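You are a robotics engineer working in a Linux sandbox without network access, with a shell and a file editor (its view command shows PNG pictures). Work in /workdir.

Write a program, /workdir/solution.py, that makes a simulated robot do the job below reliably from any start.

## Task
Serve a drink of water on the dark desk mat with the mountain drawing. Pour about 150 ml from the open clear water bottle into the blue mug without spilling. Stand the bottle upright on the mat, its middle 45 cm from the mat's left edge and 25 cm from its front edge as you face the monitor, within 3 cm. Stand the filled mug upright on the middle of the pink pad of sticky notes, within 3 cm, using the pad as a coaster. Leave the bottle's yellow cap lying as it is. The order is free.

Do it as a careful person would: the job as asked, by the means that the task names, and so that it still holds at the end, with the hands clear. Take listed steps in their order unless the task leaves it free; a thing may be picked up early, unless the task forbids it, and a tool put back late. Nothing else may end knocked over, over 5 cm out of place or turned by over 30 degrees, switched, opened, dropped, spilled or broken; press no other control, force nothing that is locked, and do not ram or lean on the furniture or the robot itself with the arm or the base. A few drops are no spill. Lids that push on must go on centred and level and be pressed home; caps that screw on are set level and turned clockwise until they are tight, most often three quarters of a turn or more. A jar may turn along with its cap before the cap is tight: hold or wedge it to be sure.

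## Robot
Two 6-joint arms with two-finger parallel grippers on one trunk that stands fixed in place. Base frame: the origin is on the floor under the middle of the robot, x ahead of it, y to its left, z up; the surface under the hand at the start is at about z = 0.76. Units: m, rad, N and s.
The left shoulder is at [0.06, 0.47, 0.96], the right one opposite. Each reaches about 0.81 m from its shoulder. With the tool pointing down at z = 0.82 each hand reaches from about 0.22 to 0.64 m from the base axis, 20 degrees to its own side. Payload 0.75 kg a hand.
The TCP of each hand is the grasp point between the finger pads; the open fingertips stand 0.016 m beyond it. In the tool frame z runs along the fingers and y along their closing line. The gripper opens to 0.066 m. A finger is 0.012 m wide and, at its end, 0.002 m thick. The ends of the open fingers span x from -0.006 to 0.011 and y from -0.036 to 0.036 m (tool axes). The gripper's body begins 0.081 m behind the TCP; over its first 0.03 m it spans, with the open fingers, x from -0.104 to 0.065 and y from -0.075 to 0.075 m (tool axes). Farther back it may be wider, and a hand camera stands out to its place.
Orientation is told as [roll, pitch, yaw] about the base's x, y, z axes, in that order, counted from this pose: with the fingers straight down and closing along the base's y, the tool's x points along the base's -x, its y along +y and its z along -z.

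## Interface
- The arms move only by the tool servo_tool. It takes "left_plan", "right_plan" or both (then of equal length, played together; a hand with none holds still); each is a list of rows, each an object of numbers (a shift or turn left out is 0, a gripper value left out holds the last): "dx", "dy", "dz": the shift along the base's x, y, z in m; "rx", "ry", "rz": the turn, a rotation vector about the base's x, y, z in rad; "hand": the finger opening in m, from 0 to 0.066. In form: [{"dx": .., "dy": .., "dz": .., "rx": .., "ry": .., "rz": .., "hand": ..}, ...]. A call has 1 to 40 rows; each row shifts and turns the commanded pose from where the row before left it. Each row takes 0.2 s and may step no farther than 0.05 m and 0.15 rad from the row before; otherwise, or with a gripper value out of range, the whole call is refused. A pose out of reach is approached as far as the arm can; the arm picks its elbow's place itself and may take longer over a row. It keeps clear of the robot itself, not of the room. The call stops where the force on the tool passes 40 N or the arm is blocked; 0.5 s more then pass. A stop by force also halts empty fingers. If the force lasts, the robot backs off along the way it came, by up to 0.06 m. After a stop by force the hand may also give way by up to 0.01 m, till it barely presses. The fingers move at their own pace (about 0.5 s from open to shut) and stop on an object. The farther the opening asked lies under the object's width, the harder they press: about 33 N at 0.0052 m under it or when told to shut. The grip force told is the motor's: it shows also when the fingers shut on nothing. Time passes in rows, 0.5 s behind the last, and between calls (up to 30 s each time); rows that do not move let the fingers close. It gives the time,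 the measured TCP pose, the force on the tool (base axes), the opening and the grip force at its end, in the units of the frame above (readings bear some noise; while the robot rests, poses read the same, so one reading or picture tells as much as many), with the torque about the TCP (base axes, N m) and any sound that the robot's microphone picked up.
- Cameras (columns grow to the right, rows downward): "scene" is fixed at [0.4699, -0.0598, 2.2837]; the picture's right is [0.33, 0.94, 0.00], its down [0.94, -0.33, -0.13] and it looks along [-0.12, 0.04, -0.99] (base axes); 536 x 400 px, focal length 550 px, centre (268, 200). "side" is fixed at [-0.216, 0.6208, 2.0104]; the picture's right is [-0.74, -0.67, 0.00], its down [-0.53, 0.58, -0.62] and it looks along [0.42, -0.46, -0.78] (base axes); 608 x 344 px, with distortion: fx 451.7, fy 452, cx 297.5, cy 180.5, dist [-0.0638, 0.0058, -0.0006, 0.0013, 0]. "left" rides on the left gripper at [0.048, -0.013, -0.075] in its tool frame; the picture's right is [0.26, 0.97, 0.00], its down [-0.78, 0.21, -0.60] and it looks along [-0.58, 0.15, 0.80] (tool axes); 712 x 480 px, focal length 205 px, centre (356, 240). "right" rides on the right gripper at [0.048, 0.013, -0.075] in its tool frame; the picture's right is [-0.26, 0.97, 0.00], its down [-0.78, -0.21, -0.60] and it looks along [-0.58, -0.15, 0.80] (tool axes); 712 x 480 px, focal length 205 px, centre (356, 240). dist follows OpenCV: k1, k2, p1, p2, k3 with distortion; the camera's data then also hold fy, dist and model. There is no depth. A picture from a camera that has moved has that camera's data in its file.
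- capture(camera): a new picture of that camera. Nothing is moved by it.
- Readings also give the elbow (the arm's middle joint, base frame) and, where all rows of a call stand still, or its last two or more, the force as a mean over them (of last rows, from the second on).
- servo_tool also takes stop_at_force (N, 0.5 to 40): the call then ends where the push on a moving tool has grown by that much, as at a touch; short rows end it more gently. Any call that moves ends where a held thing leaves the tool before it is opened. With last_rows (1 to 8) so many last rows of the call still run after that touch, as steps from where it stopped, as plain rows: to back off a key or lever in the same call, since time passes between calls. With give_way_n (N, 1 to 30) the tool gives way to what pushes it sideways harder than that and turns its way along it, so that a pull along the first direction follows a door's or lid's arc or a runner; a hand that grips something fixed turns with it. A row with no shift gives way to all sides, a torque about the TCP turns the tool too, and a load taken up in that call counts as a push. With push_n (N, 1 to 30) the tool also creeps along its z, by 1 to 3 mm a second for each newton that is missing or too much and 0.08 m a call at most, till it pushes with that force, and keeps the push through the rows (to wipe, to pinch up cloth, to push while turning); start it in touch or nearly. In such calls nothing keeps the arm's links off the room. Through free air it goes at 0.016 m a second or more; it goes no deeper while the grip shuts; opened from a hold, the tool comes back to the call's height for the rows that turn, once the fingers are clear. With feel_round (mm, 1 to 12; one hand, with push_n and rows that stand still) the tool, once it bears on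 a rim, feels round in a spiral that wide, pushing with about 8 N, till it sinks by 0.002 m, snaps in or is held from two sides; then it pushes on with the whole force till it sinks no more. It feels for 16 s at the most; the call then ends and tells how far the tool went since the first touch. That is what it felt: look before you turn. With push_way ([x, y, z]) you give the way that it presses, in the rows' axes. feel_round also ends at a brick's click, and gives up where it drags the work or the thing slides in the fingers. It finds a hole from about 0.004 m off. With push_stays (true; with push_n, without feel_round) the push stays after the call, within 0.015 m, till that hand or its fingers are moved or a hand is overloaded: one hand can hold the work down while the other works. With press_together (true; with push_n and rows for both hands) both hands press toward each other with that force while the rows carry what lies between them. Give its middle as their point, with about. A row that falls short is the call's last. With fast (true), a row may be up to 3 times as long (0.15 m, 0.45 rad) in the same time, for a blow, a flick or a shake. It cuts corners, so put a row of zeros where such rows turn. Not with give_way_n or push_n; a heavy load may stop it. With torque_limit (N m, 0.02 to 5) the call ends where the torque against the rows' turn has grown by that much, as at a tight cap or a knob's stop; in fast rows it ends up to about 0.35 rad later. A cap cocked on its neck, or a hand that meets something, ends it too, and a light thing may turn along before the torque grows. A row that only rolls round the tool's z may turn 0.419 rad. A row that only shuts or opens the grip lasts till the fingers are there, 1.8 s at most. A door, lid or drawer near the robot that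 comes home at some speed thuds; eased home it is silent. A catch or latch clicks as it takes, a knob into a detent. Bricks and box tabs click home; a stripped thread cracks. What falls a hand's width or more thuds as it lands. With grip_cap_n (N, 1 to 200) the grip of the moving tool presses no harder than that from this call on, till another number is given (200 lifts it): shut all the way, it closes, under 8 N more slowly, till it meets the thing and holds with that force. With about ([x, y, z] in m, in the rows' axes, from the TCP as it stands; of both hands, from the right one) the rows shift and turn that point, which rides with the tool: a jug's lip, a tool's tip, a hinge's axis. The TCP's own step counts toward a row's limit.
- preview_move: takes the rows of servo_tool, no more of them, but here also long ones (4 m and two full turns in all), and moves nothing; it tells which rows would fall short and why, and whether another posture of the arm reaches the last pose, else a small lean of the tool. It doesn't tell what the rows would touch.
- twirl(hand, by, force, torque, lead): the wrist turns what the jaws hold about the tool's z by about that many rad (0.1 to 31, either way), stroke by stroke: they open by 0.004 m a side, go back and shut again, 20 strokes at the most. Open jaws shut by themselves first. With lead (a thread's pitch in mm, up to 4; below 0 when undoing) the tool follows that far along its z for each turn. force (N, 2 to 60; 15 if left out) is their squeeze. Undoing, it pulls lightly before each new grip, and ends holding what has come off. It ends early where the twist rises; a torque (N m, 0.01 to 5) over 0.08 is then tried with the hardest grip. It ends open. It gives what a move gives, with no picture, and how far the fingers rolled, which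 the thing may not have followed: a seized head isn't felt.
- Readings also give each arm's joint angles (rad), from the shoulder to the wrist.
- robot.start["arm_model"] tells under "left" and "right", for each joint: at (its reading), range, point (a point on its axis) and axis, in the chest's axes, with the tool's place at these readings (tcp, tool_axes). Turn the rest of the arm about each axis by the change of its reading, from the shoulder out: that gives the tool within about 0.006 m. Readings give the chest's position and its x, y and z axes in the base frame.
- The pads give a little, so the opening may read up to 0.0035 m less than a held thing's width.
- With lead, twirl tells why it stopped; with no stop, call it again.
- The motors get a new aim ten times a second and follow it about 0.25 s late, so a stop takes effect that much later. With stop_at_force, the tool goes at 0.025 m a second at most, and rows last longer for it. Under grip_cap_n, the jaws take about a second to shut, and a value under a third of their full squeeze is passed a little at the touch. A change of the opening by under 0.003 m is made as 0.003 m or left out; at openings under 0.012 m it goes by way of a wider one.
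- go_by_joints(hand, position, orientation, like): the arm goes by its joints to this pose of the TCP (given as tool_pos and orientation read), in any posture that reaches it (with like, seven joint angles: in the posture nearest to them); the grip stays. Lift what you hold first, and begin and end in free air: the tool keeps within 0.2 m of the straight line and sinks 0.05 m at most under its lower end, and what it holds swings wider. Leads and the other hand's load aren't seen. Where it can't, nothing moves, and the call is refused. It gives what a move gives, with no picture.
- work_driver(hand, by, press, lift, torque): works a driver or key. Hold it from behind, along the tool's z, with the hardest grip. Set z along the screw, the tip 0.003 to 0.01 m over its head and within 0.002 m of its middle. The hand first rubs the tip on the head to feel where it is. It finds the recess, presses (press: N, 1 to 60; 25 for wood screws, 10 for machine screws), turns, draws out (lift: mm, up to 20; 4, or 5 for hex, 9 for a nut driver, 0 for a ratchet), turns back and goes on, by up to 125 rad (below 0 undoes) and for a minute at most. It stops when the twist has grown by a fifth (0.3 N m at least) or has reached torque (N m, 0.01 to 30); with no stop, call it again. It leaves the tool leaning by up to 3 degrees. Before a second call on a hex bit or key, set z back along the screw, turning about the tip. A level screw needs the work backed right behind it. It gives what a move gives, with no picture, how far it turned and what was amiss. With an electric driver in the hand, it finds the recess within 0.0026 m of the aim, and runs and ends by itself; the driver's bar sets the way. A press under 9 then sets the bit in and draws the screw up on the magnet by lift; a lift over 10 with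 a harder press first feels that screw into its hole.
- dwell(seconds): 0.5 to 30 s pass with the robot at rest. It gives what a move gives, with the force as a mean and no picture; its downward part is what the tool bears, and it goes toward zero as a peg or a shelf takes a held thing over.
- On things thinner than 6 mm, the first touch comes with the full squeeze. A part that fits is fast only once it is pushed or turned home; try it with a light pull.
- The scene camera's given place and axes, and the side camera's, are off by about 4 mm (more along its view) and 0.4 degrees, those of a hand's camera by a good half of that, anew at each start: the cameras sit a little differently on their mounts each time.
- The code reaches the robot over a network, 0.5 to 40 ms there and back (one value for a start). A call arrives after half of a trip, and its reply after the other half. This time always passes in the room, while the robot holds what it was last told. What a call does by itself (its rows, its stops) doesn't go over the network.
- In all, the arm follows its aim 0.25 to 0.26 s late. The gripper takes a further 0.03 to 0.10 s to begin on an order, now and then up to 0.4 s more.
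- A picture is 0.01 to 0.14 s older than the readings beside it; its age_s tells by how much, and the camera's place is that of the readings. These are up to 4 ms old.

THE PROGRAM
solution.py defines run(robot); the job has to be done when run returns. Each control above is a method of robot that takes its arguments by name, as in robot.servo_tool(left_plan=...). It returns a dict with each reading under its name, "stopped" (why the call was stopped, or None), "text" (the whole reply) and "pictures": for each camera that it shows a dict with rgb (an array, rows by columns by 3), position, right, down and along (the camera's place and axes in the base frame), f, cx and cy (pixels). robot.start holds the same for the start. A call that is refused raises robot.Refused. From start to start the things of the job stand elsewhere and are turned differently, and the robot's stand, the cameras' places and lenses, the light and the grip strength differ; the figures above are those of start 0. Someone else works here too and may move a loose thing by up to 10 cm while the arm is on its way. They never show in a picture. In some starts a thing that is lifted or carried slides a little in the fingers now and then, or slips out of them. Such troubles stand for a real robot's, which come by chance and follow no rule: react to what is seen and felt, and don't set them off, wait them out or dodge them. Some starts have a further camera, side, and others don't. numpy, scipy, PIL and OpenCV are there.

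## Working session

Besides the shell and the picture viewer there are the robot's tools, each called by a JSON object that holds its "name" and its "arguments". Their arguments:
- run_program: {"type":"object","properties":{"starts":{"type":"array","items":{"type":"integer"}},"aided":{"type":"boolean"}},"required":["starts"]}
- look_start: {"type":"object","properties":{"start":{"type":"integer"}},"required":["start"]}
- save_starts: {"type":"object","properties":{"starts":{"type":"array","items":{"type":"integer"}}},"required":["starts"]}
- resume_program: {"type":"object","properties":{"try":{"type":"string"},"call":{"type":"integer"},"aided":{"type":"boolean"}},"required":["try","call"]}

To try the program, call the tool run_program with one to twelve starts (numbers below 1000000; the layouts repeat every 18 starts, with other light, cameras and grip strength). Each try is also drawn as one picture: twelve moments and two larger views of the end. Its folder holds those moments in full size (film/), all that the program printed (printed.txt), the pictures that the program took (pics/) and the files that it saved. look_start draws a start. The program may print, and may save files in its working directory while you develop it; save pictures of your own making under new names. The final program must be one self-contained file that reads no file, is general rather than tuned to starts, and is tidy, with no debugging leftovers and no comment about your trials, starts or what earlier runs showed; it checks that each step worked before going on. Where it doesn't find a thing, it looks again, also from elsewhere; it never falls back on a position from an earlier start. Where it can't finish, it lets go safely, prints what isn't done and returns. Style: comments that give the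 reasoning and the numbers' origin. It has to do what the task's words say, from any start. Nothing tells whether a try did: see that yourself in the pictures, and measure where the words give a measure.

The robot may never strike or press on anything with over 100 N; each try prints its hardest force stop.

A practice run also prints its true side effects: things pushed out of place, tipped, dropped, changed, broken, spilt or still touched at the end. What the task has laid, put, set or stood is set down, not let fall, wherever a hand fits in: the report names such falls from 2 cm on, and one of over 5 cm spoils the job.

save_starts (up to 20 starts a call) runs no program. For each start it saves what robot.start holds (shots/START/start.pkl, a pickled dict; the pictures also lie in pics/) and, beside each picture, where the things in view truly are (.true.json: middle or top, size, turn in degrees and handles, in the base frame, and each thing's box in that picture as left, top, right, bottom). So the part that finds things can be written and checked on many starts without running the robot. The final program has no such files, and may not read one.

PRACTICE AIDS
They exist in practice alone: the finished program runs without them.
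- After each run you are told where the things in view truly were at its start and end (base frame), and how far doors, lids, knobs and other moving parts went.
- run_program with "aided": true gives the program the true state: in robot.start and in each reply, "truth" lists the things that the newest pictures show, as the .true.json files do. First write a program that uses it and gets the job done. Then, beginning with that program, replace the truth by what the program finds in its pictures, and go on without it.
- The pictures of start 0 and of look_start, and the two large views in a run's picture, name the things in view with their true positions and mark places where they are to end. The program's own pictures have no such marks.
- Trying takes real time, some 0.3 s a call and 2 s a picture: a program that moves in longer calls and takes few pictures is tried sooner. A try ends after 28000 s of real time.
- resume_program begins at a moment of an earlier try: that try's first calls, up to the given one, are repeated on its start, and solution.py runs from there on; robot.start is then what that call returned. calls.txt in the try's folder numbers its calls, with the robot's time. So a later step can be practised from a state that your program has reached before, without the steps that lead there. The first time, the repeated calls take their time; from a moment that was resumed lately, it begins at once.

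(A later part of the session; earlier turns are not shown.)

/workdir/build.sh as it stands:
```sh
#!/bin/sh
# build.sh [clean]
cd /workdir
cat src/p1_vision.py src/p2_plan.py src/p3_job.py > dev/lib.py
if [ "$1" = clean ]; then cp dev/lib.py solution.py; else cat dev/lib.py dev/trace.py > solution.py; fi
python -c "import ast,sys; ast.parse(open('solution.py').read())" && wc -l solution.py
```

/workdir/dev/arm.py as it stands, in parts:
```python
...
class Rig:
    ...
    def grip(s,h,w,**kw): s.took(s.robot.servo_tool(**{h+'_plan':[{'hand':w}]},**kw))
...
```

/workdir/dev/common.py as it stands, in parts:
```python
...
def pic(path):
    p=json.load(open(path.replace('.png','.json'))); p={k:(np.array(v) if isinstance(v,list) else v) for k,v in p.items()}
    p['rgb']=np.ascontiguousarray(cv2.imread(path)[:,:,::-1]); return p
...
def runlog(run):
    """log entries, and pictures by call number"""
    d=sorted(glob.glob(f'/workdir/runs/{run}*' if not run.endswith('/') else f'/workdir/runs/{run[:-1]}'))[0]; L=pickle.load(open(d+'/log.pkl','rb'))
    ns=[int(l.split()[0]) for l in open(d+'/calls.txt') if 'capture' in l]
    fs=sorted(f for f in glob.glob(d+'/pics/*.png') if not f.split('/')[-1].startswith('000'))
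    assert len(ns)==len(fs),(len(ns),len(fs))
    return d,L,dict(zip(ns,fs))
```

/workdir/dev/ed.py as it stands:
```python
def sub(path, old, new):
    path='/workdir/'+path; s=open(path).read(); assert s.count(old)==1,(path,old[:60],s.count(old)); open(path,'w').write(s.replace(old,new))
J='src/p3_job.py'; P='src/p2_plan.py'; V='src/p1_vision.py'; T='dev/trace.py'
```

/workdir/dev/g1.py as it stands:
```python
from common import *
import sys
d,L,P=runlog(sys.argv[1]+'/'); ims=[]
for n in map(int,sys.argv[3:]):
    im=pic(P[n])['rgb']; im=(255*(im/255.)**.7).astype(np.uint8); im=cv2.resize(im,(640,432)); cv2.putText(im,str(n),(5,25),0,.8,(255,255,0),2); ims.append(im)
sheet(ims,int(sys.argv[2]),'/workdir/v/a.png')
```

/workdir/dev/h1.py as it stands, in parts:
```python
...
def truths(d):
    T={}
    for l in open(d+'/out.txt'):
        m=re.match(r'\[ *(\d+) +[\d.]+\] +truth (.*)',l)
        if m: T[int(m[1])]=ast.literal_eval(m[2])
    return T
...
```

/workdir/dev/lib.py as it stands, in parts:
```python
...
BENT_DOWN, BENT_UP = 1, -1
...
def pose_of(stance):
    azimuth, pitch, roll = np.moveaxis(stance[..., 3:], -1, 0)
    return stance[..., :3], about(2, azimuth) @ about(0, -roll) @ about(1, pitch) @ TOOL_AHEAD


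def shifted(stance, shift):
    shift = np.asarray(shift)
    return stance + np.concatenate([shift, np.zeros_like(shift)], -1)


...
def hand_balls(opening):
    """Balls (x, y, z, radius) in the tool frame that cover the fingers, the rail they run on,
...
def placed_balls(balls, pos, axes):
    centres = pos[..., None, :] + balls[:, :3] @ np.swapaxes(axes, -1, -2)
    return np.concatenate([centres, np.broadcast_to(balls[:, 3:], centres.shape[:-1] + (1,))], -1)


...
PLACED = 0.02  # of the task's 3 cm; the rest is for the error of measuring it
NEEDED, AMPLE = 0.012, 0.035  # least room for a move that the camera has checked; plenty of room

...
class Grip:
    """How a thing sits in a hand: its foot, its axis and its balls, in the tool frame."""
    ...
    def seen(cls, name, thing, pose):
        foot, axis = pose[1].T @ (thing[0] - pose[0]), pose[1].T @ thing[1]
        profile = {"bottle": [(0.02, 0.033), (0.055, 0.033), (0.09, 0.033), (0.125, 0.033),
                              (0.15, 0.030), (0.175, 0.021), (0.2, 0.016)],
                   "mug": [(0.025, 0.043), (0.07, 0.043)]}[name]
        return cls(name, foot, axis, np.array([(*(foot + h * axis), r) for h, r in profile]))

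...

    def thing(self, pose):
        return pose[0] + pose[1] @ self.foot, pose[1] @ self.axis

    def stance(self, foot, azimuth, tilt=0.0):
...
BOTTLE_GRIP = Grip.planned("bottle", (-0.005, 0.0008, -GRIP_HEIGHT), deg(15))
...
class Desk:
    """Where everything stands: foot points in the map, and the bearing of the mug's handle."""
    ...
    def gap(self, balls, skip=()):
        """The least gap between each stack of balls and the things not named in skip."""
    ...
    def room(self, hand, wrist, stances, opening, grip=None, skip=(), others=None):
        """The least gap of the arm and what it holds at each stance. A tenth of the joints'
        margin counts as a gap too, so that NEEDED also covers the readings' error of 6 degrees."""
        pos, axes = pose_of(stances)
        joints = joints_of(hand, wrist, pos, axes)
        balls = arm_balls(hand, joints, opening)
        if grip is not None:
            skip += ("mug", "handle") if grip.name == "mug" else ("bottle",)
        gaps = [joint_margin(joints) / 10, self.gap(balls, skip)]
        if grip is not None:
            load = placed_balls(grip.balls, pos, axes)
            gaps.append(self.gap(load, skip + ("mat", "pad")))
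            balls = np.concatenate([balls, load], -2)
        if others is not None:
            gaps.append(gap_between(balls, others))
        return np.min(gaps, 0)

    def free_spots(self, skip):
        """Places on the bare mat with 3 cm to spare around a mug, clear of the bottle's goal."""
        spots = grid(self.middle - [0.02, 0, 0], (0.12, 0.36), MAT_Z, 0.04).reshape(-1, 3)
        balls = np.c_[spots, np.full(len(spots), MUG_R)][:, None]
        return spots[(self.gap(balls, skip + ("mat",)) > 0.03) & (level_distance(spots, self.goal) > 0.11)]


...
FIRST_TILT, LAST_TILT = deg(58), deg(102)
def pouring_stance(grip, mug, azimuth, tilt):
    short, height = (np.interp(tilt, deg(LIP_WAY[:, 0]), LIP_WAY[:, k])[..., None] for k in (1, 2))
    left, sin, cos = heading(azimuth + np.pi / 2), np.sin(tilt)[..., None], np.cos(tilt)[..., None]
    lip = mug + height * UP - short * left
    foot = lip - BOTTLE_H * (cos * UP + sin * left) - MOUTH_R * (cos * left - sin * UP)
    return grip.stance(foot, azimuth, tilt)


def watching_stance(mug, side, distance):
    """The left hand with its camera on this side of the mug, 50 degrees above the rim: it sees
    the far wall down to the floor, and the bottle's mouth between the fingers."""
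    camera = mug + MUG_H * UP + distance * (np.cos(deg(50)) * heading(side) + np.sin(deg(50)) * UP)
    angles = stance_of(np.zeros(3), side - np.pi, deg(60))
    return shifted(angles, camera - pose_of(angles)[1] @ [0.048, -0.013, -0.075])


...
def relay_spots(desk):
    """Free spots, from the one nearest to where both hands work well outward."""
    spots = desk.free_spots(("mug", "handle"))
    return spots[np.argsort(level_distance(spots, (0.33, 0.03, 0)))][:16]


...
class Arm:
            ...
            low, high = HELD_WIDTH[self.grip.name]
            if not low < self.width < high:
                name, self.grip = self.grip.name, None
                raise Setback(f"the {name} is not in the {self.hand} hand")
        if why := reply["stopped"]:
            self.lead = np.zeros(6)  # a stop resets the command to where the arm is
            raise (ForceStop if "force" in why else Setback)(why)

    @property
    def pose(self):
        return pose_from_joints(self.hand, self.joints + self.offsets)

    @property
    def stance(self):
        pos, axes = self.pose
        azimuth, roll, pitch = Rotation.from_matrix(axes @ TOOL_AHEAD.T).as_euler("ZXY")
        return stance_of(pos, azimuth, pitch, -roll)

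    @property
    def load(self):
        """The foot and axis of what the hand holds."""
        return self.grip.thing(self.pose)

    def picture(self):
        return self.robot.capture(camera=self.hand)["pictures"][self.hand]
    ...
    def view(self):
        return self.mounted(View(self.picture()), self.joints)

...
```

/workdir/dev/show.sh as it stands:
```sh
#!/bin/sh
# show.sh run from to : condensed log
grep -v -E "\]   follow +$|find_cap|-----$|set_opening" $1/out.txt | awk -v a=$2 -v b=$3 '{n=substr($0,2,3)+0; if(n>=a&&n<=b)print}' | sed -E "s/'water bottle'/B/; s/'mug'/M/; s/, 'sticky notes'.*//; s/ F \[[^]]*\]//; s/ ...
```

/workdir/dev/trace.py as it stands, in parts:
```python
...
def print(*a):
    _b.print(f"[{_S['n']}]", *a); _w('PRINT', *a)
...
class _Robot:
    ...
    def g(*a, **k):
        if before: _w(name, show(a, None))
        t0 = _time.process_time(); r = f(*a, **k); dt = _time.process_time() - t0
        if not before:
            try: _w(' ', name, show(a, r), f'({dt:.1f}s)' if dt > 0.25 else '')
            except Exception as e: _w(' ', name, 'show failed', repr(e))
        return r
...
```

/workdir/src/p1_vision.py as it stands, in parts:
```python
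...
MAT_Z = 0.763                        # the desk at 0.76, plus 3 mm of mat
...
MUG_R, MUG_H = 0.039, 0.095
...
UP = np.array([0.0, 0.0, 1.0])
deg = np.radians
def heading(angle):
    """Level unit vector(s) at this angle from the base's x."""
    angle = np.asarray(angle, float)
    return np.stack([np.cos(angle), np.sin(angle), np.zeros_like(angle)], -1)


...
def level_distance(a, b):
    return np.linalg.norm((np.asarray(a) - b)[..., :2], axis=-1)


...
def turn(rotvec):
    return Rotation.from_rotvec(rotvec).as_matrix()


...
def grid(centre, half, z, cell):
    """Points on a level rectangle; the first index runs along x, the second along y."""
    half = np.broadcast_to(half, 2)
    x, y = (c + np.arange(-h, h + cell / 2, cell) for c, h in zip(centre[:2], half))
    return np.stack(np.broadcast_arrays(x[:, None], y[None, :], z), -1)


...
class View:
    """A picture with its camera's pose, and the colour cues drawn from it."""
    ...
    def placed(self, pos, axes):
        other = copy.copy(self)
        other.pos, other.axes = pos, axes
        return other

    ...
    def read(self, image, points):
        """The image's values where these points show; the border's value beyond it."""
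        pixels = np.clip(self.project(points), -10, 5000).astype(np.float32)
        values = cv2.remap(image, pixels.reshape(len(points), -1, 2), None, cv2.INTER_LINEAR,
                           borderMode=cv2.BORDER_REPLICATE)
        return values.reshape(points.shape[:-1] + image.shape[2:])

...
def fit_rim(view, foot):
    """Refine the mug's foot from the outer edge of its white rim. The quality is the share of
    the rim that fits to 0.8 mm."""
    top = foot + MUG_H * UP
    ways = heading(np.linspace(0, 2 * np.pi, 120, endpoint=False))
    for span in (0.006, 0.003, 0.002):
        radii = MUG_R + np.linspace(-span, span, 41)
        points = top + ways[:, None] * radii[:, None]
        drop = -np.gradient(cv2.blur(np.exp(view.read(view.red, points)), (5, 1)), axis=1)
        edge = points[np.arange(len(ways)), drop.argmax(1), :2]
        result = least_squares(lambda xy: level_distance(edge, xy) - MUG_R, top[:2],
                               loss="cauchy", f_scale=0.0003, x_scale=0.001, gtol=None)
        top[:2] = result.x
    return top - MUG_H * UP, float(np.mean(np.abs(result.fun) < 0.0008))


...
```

```bash
cd /workdir && dev/show.sh runs/008_start11 17 36 | cut -c1-140; grep -c "FAILED" runs/00[78]*/out.txt; grep -h -A1 "span 8 FAILED" runs/008*/out.txt | cut -c1-100; cd dev; python g1.py 008_start11 2 18 22 25 24 2>&1 | tail -1
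```

```text
[ 17 17.4] follow load [421.6 339.2 788. ] tilt 0.7 
[ 17 17.4] move left to [392.9 320.8 871.1] err(tool) [ 4.5 -2.5 2.8] rot [ 0.5 0.4 -0.3] w 0.0061 sl [ 2. 16. 7. 5. 5. 5.] 
[ 18 17.4] truth {B: ([478, 16, 870], 0), M: ([419, 364, 834], 3)
[ 18 17.4] locate span 3 [-0.2 0.1 0.1] [ 0.1 -0.1 0.1] (0.4s)
[ 18 17.4] correct left offs [-2.2 0.3 0.1 2.5 -1.4 -2.9] q [-10. 73.6 118.6 -43.3 36.5 87.1] 
[ 18 17.4] fit_held_mug foot [420.1 336.3 788.4] dlabel [-2.4 1.8 0.1] lean [0. 3.1] q 0.93 
[ 19 19.1] follow load [427.3 338.1 795. ] tilt 0.2 
[ 19 19.1] move left to [395.2 319.7 870.2] err(tool) [-0.9 1.1 -1.6] rot [-0.2 -0. 0.1] w 0.0061 sl [ 2. 16. 7. 5. 5. 5.] 
[ 20 19.1] truth {B: ([478, 16, 870], 0), M: ([426, 363, 841], 1)
[ 20 19.1] find_pad [289. -95. 763.] q 0.80 
[ 20 19.1] find_bottle [480.6 11.1 763. ] q 0.29 
[ 20 19.1] plan_route room [47. 46.4] min 34.5 len 458.0 
[ 21 24.2] follow load [337.7 52.3 794.6] tilt 1.3 
[ 21 24.2] move left to [303.5 29.2 877.5] err(tool) [5.9 3.8 4.3] rot [-0.7 1. 0.5] w 0.0061 sl [ 2. 16. 7. 5. 5. 5.] 
[ 22 24.2] truth {B: ([478, 16, 870], 0), M: ([344, 79, 838], 3)
[ 22 24.2] find_pad [288.3 -94.7 763. ] q 0.80 
[ 22 24.2] find_bottle [480.6 11.1 763. ] q 0.29 
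[ 22 24.2] plan_route room [42.7 46.4] min 42.7 len 158.1 
[ 23 27.3] follow load [290.4 -99.8 797.8] tilt 0.6 
[ 23 27.3] move left to [ 257.1 -116.2 880.2] err(tool) [1.5 0.8 5.5] rot [-0.5 0.4 0.1] w 0.0054 sl [ 2. 16. 7. 5. 5. 5.] 
[ 24 27.3] truth {B: ([478, 16, 870], 0), M: ([303, -75, 838], 1)
[ 24 27.3] find_pad [ 693.9 -358. 763. ] q 0.36 
[ 24 27.3] find_bottle [480.6 11.1 763. ] q 0.26 
[ 25 27.3] truth {B: ([478, 16, 870], 0), M: ([303, -76, 838], 1)
[ 25 27.3] locate span 3 FAILED (0.3s)
[ 25 27.3] locate span 8 FAILED (0.4s)
[ 25 27.3] fit_held_mug foot [ 293.6 -104.4 802.7] dlabel [-4.1 2. 4.4] lean [-5. 3.6] q 0.62 
[ 26 29.8] follow load [ 288.2 -102. 787. ] tilt 0.6 
[ 26 29.8] move left to [ 259.8 -117. 855.9] err(tool) [-2.5 -1.4 -4.5] rot [ 0.1 -0.6 -0. ] w 0.0054 sl [ 2. 16. 7. 5. 5. 5.] 
[ 27 30.6] follow load [ 288.4 -102.5 786.7] tilt 0.6 
[ 27 30.6] move left to [ 259.8 -117. 855.9] err(tool) [-2.9 -1.4 -4. ] rot [ 0.1 -0.6 0.1] w 0.0054 sl [ 2. 16. 7. 5. 5. 5.] 
[ 28 31.3] follow load [ 288.8 -102.5 786.3] tilt 0.5 
[ 28 31.3] move left to [ 259.8 -117. 855.9] err(tool) [-2.7 -1.1 -3.6] rot [ 0.2 -0.5 0.4] w 0.0054 sl [ 2. 16. 7. 5. 5. 5.] 
[ 29 32] follow load [ 288.7 -101.4 785.3] tilt 0.4 
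[ 29 32] move left to [ 259.8 -117. 855.9] err(tool) [-1.8 -1. -2.7] rot [-0.2 -0.3 0.1] w 0.0054 sl [ 2. 16. 7. 5. 5. 4.] 
[ 30 32.8] follow load [ 289.2 -102. 785. ] tilt 0.5 
[ 31 33.5] follow load [ 290.2 -103.3 783.4] tilt 0.8 
[ 32 34.2] follow load [ 290.7 -104.4 783.1] tilt 1.1 
[ 33 34.9] follow load [ 291.4 -105.7 782.9] tilt 1.5 
[ 34 35.6] follow load [ 291.9 -107.8 782.7] tilt 2.0 
[ 35 36.4] follow load [ 292.3 -109.1 782.8] tilt 2.2 
runs/007_start1/out.txt:0
runs/007_start10/out.txt:0
runs/007_start12/out.txt:0
runs/007_start16/out.txt:0
runs/007_start2/out.txt:0
runs/007_start4/out.txt:0
runs/007_start6/out.txt:0
runs/007_start9/out.txt:0
runs/008_start11/out.txt:2
runs/008_start13/out.txt:0
runs/008_start14/out.txt:0
runs/008_start15/out.txt:0
runs/008_start17/out.txt:0
runs/008_start19/out.txt:0
runs/008_start20/out.txt:0
runs/008_start26/out.txt:0
runs/008_start3/out.txt:0
runs/008_start34/out.txt:0
runs/008_start5/out.txt:0
runs/008_start7/out.txt:0
[ 25   27.3]   locate span 8 FAILED (0.4s)
[ 25   27.3]   fit_held_mug foot [ 293.6 -104.4  802.7] dlabel [-4.1  2.   4.4] lean [-5.   3.6] q 0
```

View /workdir/v/a.png

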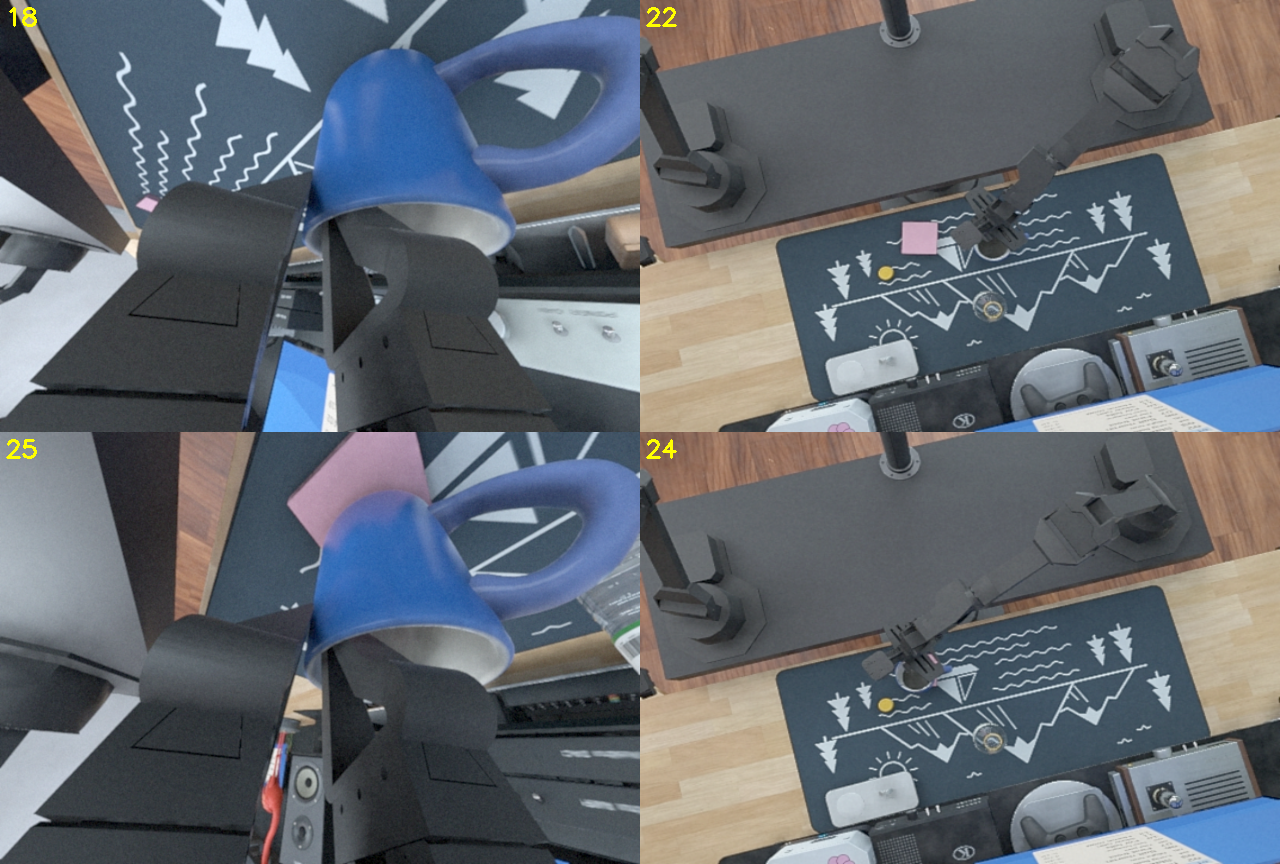

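```bash
cd /workdir && python - <<'EOF'
import sys; sys.path.insert(0,'dev')
from ed import *
sub(V,'''    """Refine the mug's foot from the outer edge of its white rim. The quality is the share of
    the rim that fits to 0.8 mm."""''','''    """Refine the mug's foot from the outer edge of its white rim. The quality is the share of
    the rim where a clear step down from white lies within 1 mm of the fit."""''')
sub(V,'''        drop = -np.gradient(cv2.blur(np.exp(view.read(view.red, points)), (5, 1)), axis=1)
''','''        red = view.read(view.red, points)
        drop = -np.gradient(cv2.blur(np.exp(red), (5, 1)), axis=1)
''')
sub(V,'''    return top - MUG_H * UP, float(np.mean(np.abs(result.fun) < 0.0008))''','''    clear = red[:, :20].max(1) - red[:, 21:].min(1) > 0.2
    return top - MUG_H * UP, float(np.mean(clear & (np.abs(result.fun) < 0.001)))''')
EOF
./build.sh >/dev/null; cat > dev/k6.py <<'EOF'
from h1 import *
R={}; rng=np.random.default_rng(0)
for run in sum((runs(a) for a in sys.argv[1:]),[]):
    d,L,P=runlog(run+'/'); T=truths(d); es=[e for e in L if e['kind']=='rim']; wat={e['n'] for e in L if e['kind']=='water'}; k=0
    for e in es:
        kind='scene' if e['cam']=='scene' else 'watch' if e['n'] in wat else 'hand'
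        k+=kind=='watch'
        if kind=='watch' and k%5: continue
        tr=T.get(e['n'],{}).get('mug')
        if not tr: continue
        v=View(pic(P[e['n']])).placed(e['pos'],e['axes']); f,q=fit_rim(v,e['start'].copy())
        right=level_distance(f,np.array(tr[0])/1000)<.034 and tr[1]<3
        R.setdefault((kind,right),[]).append((round(q,2),run[4:],e['n']))
        for j in range(2):
            s=e['start']+rng.uniform(.02,.1)*heading(rng.uniform(0,6.3)); R.setdefault((kind,'fake'),[]).append((round(fit_rim(v,s)[1],2),run[4:],e['n']))
for k,v in sorted(R.items(),key=str):
    v.sort(); print(k,len(v),np.percentile([x[0] for x in v],[0,5,25,50,95,100]).round(2).tolist(), v[:7] if k[1] is True or k[1] is np.True_ else v[-4:])
EOF
cd dev; python k6.py 008
```

```text
('hand', 'fake') 240 [0.0, 0.01, 0.04, 0.08, 0.17, 0.29] [(0.21, 'start15', 41), (0.23, 'start14', 14), (0.24, 'start11', 14), (0.29, 'start3', 64)]
('hand', True) 115 [0.15, 0.46, 0.71, 0.75, 0.94, 1.0] [(0.15, 'start13', 14), (0.17, 'start17', 14), (0.28, 'start14', 150), (0.33, 'start14', 173), (0.34, 'start14', 150), (0.36, 'start14', 173), (0.5, 'start26', 220)]
('hand', np.False_) 5 [0.07, 0.07, 0.08, 0.1, 0.22, 0.23] [(0.08, 'start34', 195), (0.1, 'start26', 220), (0.18, 'start7', 14), (0.23, 'start5', 14)]
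('scene', 'fake') 362 [0.0, 0.01, 0.04, 0.07, 0.17, 0.24] [(0.22, 'start34', 14), (0.22, 'start5', 146), (0.23, 'start13', 68), (0.24, 'start14', 172)]
('scene', True) 181 [0.32, 0.52, 0.65, 0.72, 0.88, 0.93] [(0.32, 'start11', 50), (0.35, 'start11', 50), (0.4, 'start11', 48), (0.4, 'start26', 176), (0.45, 'start11', 48), (0.47, 'start11', 39), (0.49, 'start11', 42)]
('watch', 'fake') 176 [0.01, 0.03, 0.07, 0.09, 0.18, 0.25] [(0.2, 'start26', 141), (0.21, 'start15', 79), (0.24, 'start17', 77), (0.25, 'start20', 115)]
('watch', False) 2 [0.12, 0.13, 0.18, 0.24, 0.35, 0.36] [(0.12, 'start11', 107), (0.36, 'start11', 95)]
('watch', True) 86 [0.26, 0.32, 0.78, 0.83, 0.95, 0.98] [(0.26, 'start14', 227), (0.28, 'start14', 207), (0.3, 'start14', 239), (0.31, 'start14', 195), (0.31, 'start14', 217), (0.33, 'start14', 185), (0.72, 'start19', 134)]
```

```bash
cd /workdir && python - <<'EOF'
import sys; sys.path.insert(0,'dev')
from ed import *
# ---- plan
sub(P,'''    def thing(self, pose):
        return pose[0] + pose[1] @ self.foot, pose[1] @ self.axis
''','''    @property
    def loose(self):
        """Whether it has slid so far that the fingers are at the mug's very rim, or near the
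        bottle's shoulder, where one more slide would drop it."""
        return -self.foot @ self.axis > {"mug": MUG_H, "bottle": 0.112}[self.name]

    def thing(self, pose):
        return pose[0] + pose[1] @ self.foot, pose[1] @ self.axis
''')
sub(P,'''    def free_spots(self, skip):
        """Places on the bare mat with 3 cm to spare around a mug, clear of the bottle's goal."""
        spots = grid(self.middle - [0.02, 0, 0], (0.12, 0.36), MAT_Z, 0.04).reshape(-1, 3)
        balls = np.c_[spots, np.full(len(spots), MUG_R)][:, None]
        return spots[(self.gap(balls, skip + ("mat",)) > 0.03) & (level_distance(spots, self.goal) > 0.11)]
''','''    def free_spots(self, name, near):
        """Places on the bare mat for this thing, with 3 cm to spare all round and clear of the
        bottle's goal; the nearest come first."""
        spots = grid(self.middle - [0.02, 0, 0], (0.12, 0.36), MAT_Z, 0.04).reshape(-1, 3)
        spots = np.vstack([np.clip(near, spots[0], spots[-1]), spots])
        spots = spots[np.argsort(level_distance(spots, near))]
        balls = np.c_[spots, np.full(len(spots), MUG_R)][:, None]
        gaps = self.gap(balls, PARTS[name] + ("mat",))
        return spots[(gaps > 0.03) & (level_distance(spots, self.goal) > 0.11)]
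''')
sub(P,'''            skip += ("mug", "handle") if grip.name == "mug" else ("bottle",)
''','''            skip += PARTS[grip.name]
''')
sub(P,'''NEEDED, AMPLE = 0.012''','''PARTS = {"mug": ("mug", "handle"), "bottle": ("bottle",)}
NEEDED, AMPLE = 0.012''')
sub(P,'''    spots = desk.free_spots(("mug", "handle"))
    return spots[np.argsort(level_distance(spots, (0.33, 0.03, 0)))][:16]
''','''    return desk.free_spots("mug", (0.33, 0.03, MAT_Z))[:16]
''')
sub(P,'''def watching_stance(''','''def pouring_way(desk, grip, azimuth, tilts, mouth_error):
    """Stances for the grip as it truly is. They make up for the mouth's error, and are raised
    as far as the hand needs: a bottle that has slid has its lip nearer to the hand. The error
    may be the hand's or the bottle's, so the hand is reckoned both with it and without."""
    error = mouth_error * np.minimum(tilts / FIRST_TILT, 1)[:, None]
    stances = pouring_stance(grip, desk.mug - error, azimuth, tilts)
    stances = shifted(stances, np.arange(0, 0.041, 0.002)[:, None, None] * UP)
    gaps = np.min([desk.gap(placed_balls(hand_balls(0.06), *pose_of(hand)), ("bottle",))
                   for hand in (stances, shifted(stances, error))], 0)
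    return stances[np.argmax(gaps >= np.minimum(gaps.max(0), NEEDED), 0), np.arange(len(tilts))]


def watching_stance(''')
EOF
./build.sh >/dev/null; cat > dev/k7.py <<'EOF'
from h1 import *
desk=Desk(np.array([.42,0,MAT_Z]),np.array([.47,0,MAT_Z]),np.array([.3,.3,MAT_Z]),None,np.array([.3,-.3,MAT_Z]),np.array([.35,-.05,MAT_Z]),1.5)
tilts=deg(np.array([20,40,50,58,64,70,76,84,92,100.]))
for slide,swing in ((0,0),(.01,-5),(.015,0),(.022,0),(.022,-10),(.028,-10),(.034,-16),(.01,5)):
    R=turn([0,deg(swing),0]); ax=R@BOTTLE_GRIP.axis; g=Grip.seen('bottle',(R@BOTTLE_GRIP.foot-slide*ax,ax),(np.zeros(3),np.eye(3)))
    w=pouring_way(desk,g,0.8,tilts,np.zeros(3)); s=pouring_stance(g,desk.mug,0.8,tilts)
    print(slide,swing,g.loose,'pitch',np.degrees(w[0,4]).round(),'raise',(w-s)[:,2]*1000,'gap0',desk.gap(placed_balls(hand_balls(.06),*pose_of(s)),('bottle',)).min().round(3),'room',desk.room('right',BENT_UP,w,.06,g,skip=('mug','cap')).min().round(3))
EOF
cd dev; python k7.py
```

```text
0 0 False pitch 15.0 raise [0. 0. 0. 0. 0. 0. 0. 0. 0. 0.] gap0 0.026 room 0.013
0.01 -5 False pitch 20.0 raise [0. 0. 0. 0. 0. 0. 0. 0. 0. 0.] gap0 0.015 room 0.013
0.015 0 False pitch 15.0 raise [0. 0. 0. 0. 0. 0. 0. 0. 0. 0.] gap0 0.023 room 0.013
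0.022 0 False pitch 15.0 raise [0. 0. 0. 0. 0. 0. 0. 0. 0. 0.] gap0 0.022 room 0.013
0.022 -10 True pitch 25.0 raise [ 0.  0.  0.  8. 20.  0.  0.  0.  4.  8.] gap0 0.007 room 0.013
0.028 -10 True pitch 25.0 raise [ 0.  0.  0. 10. 22. 28.  0.  0.  4.  8.] gap0 0.007 room 0.018
0.034 -16 True pitch 31.0 raise [ 0.  0.  0. 18. 28. 40. 40. 40. 38. 12.] gap0 -0.001 room 0.019
0.01 5 False pitch 10.0 raise [0. 0. 0. 0. 0. 0. 0. 0. 0. 0.] gap0 0.029 room 0.013
```

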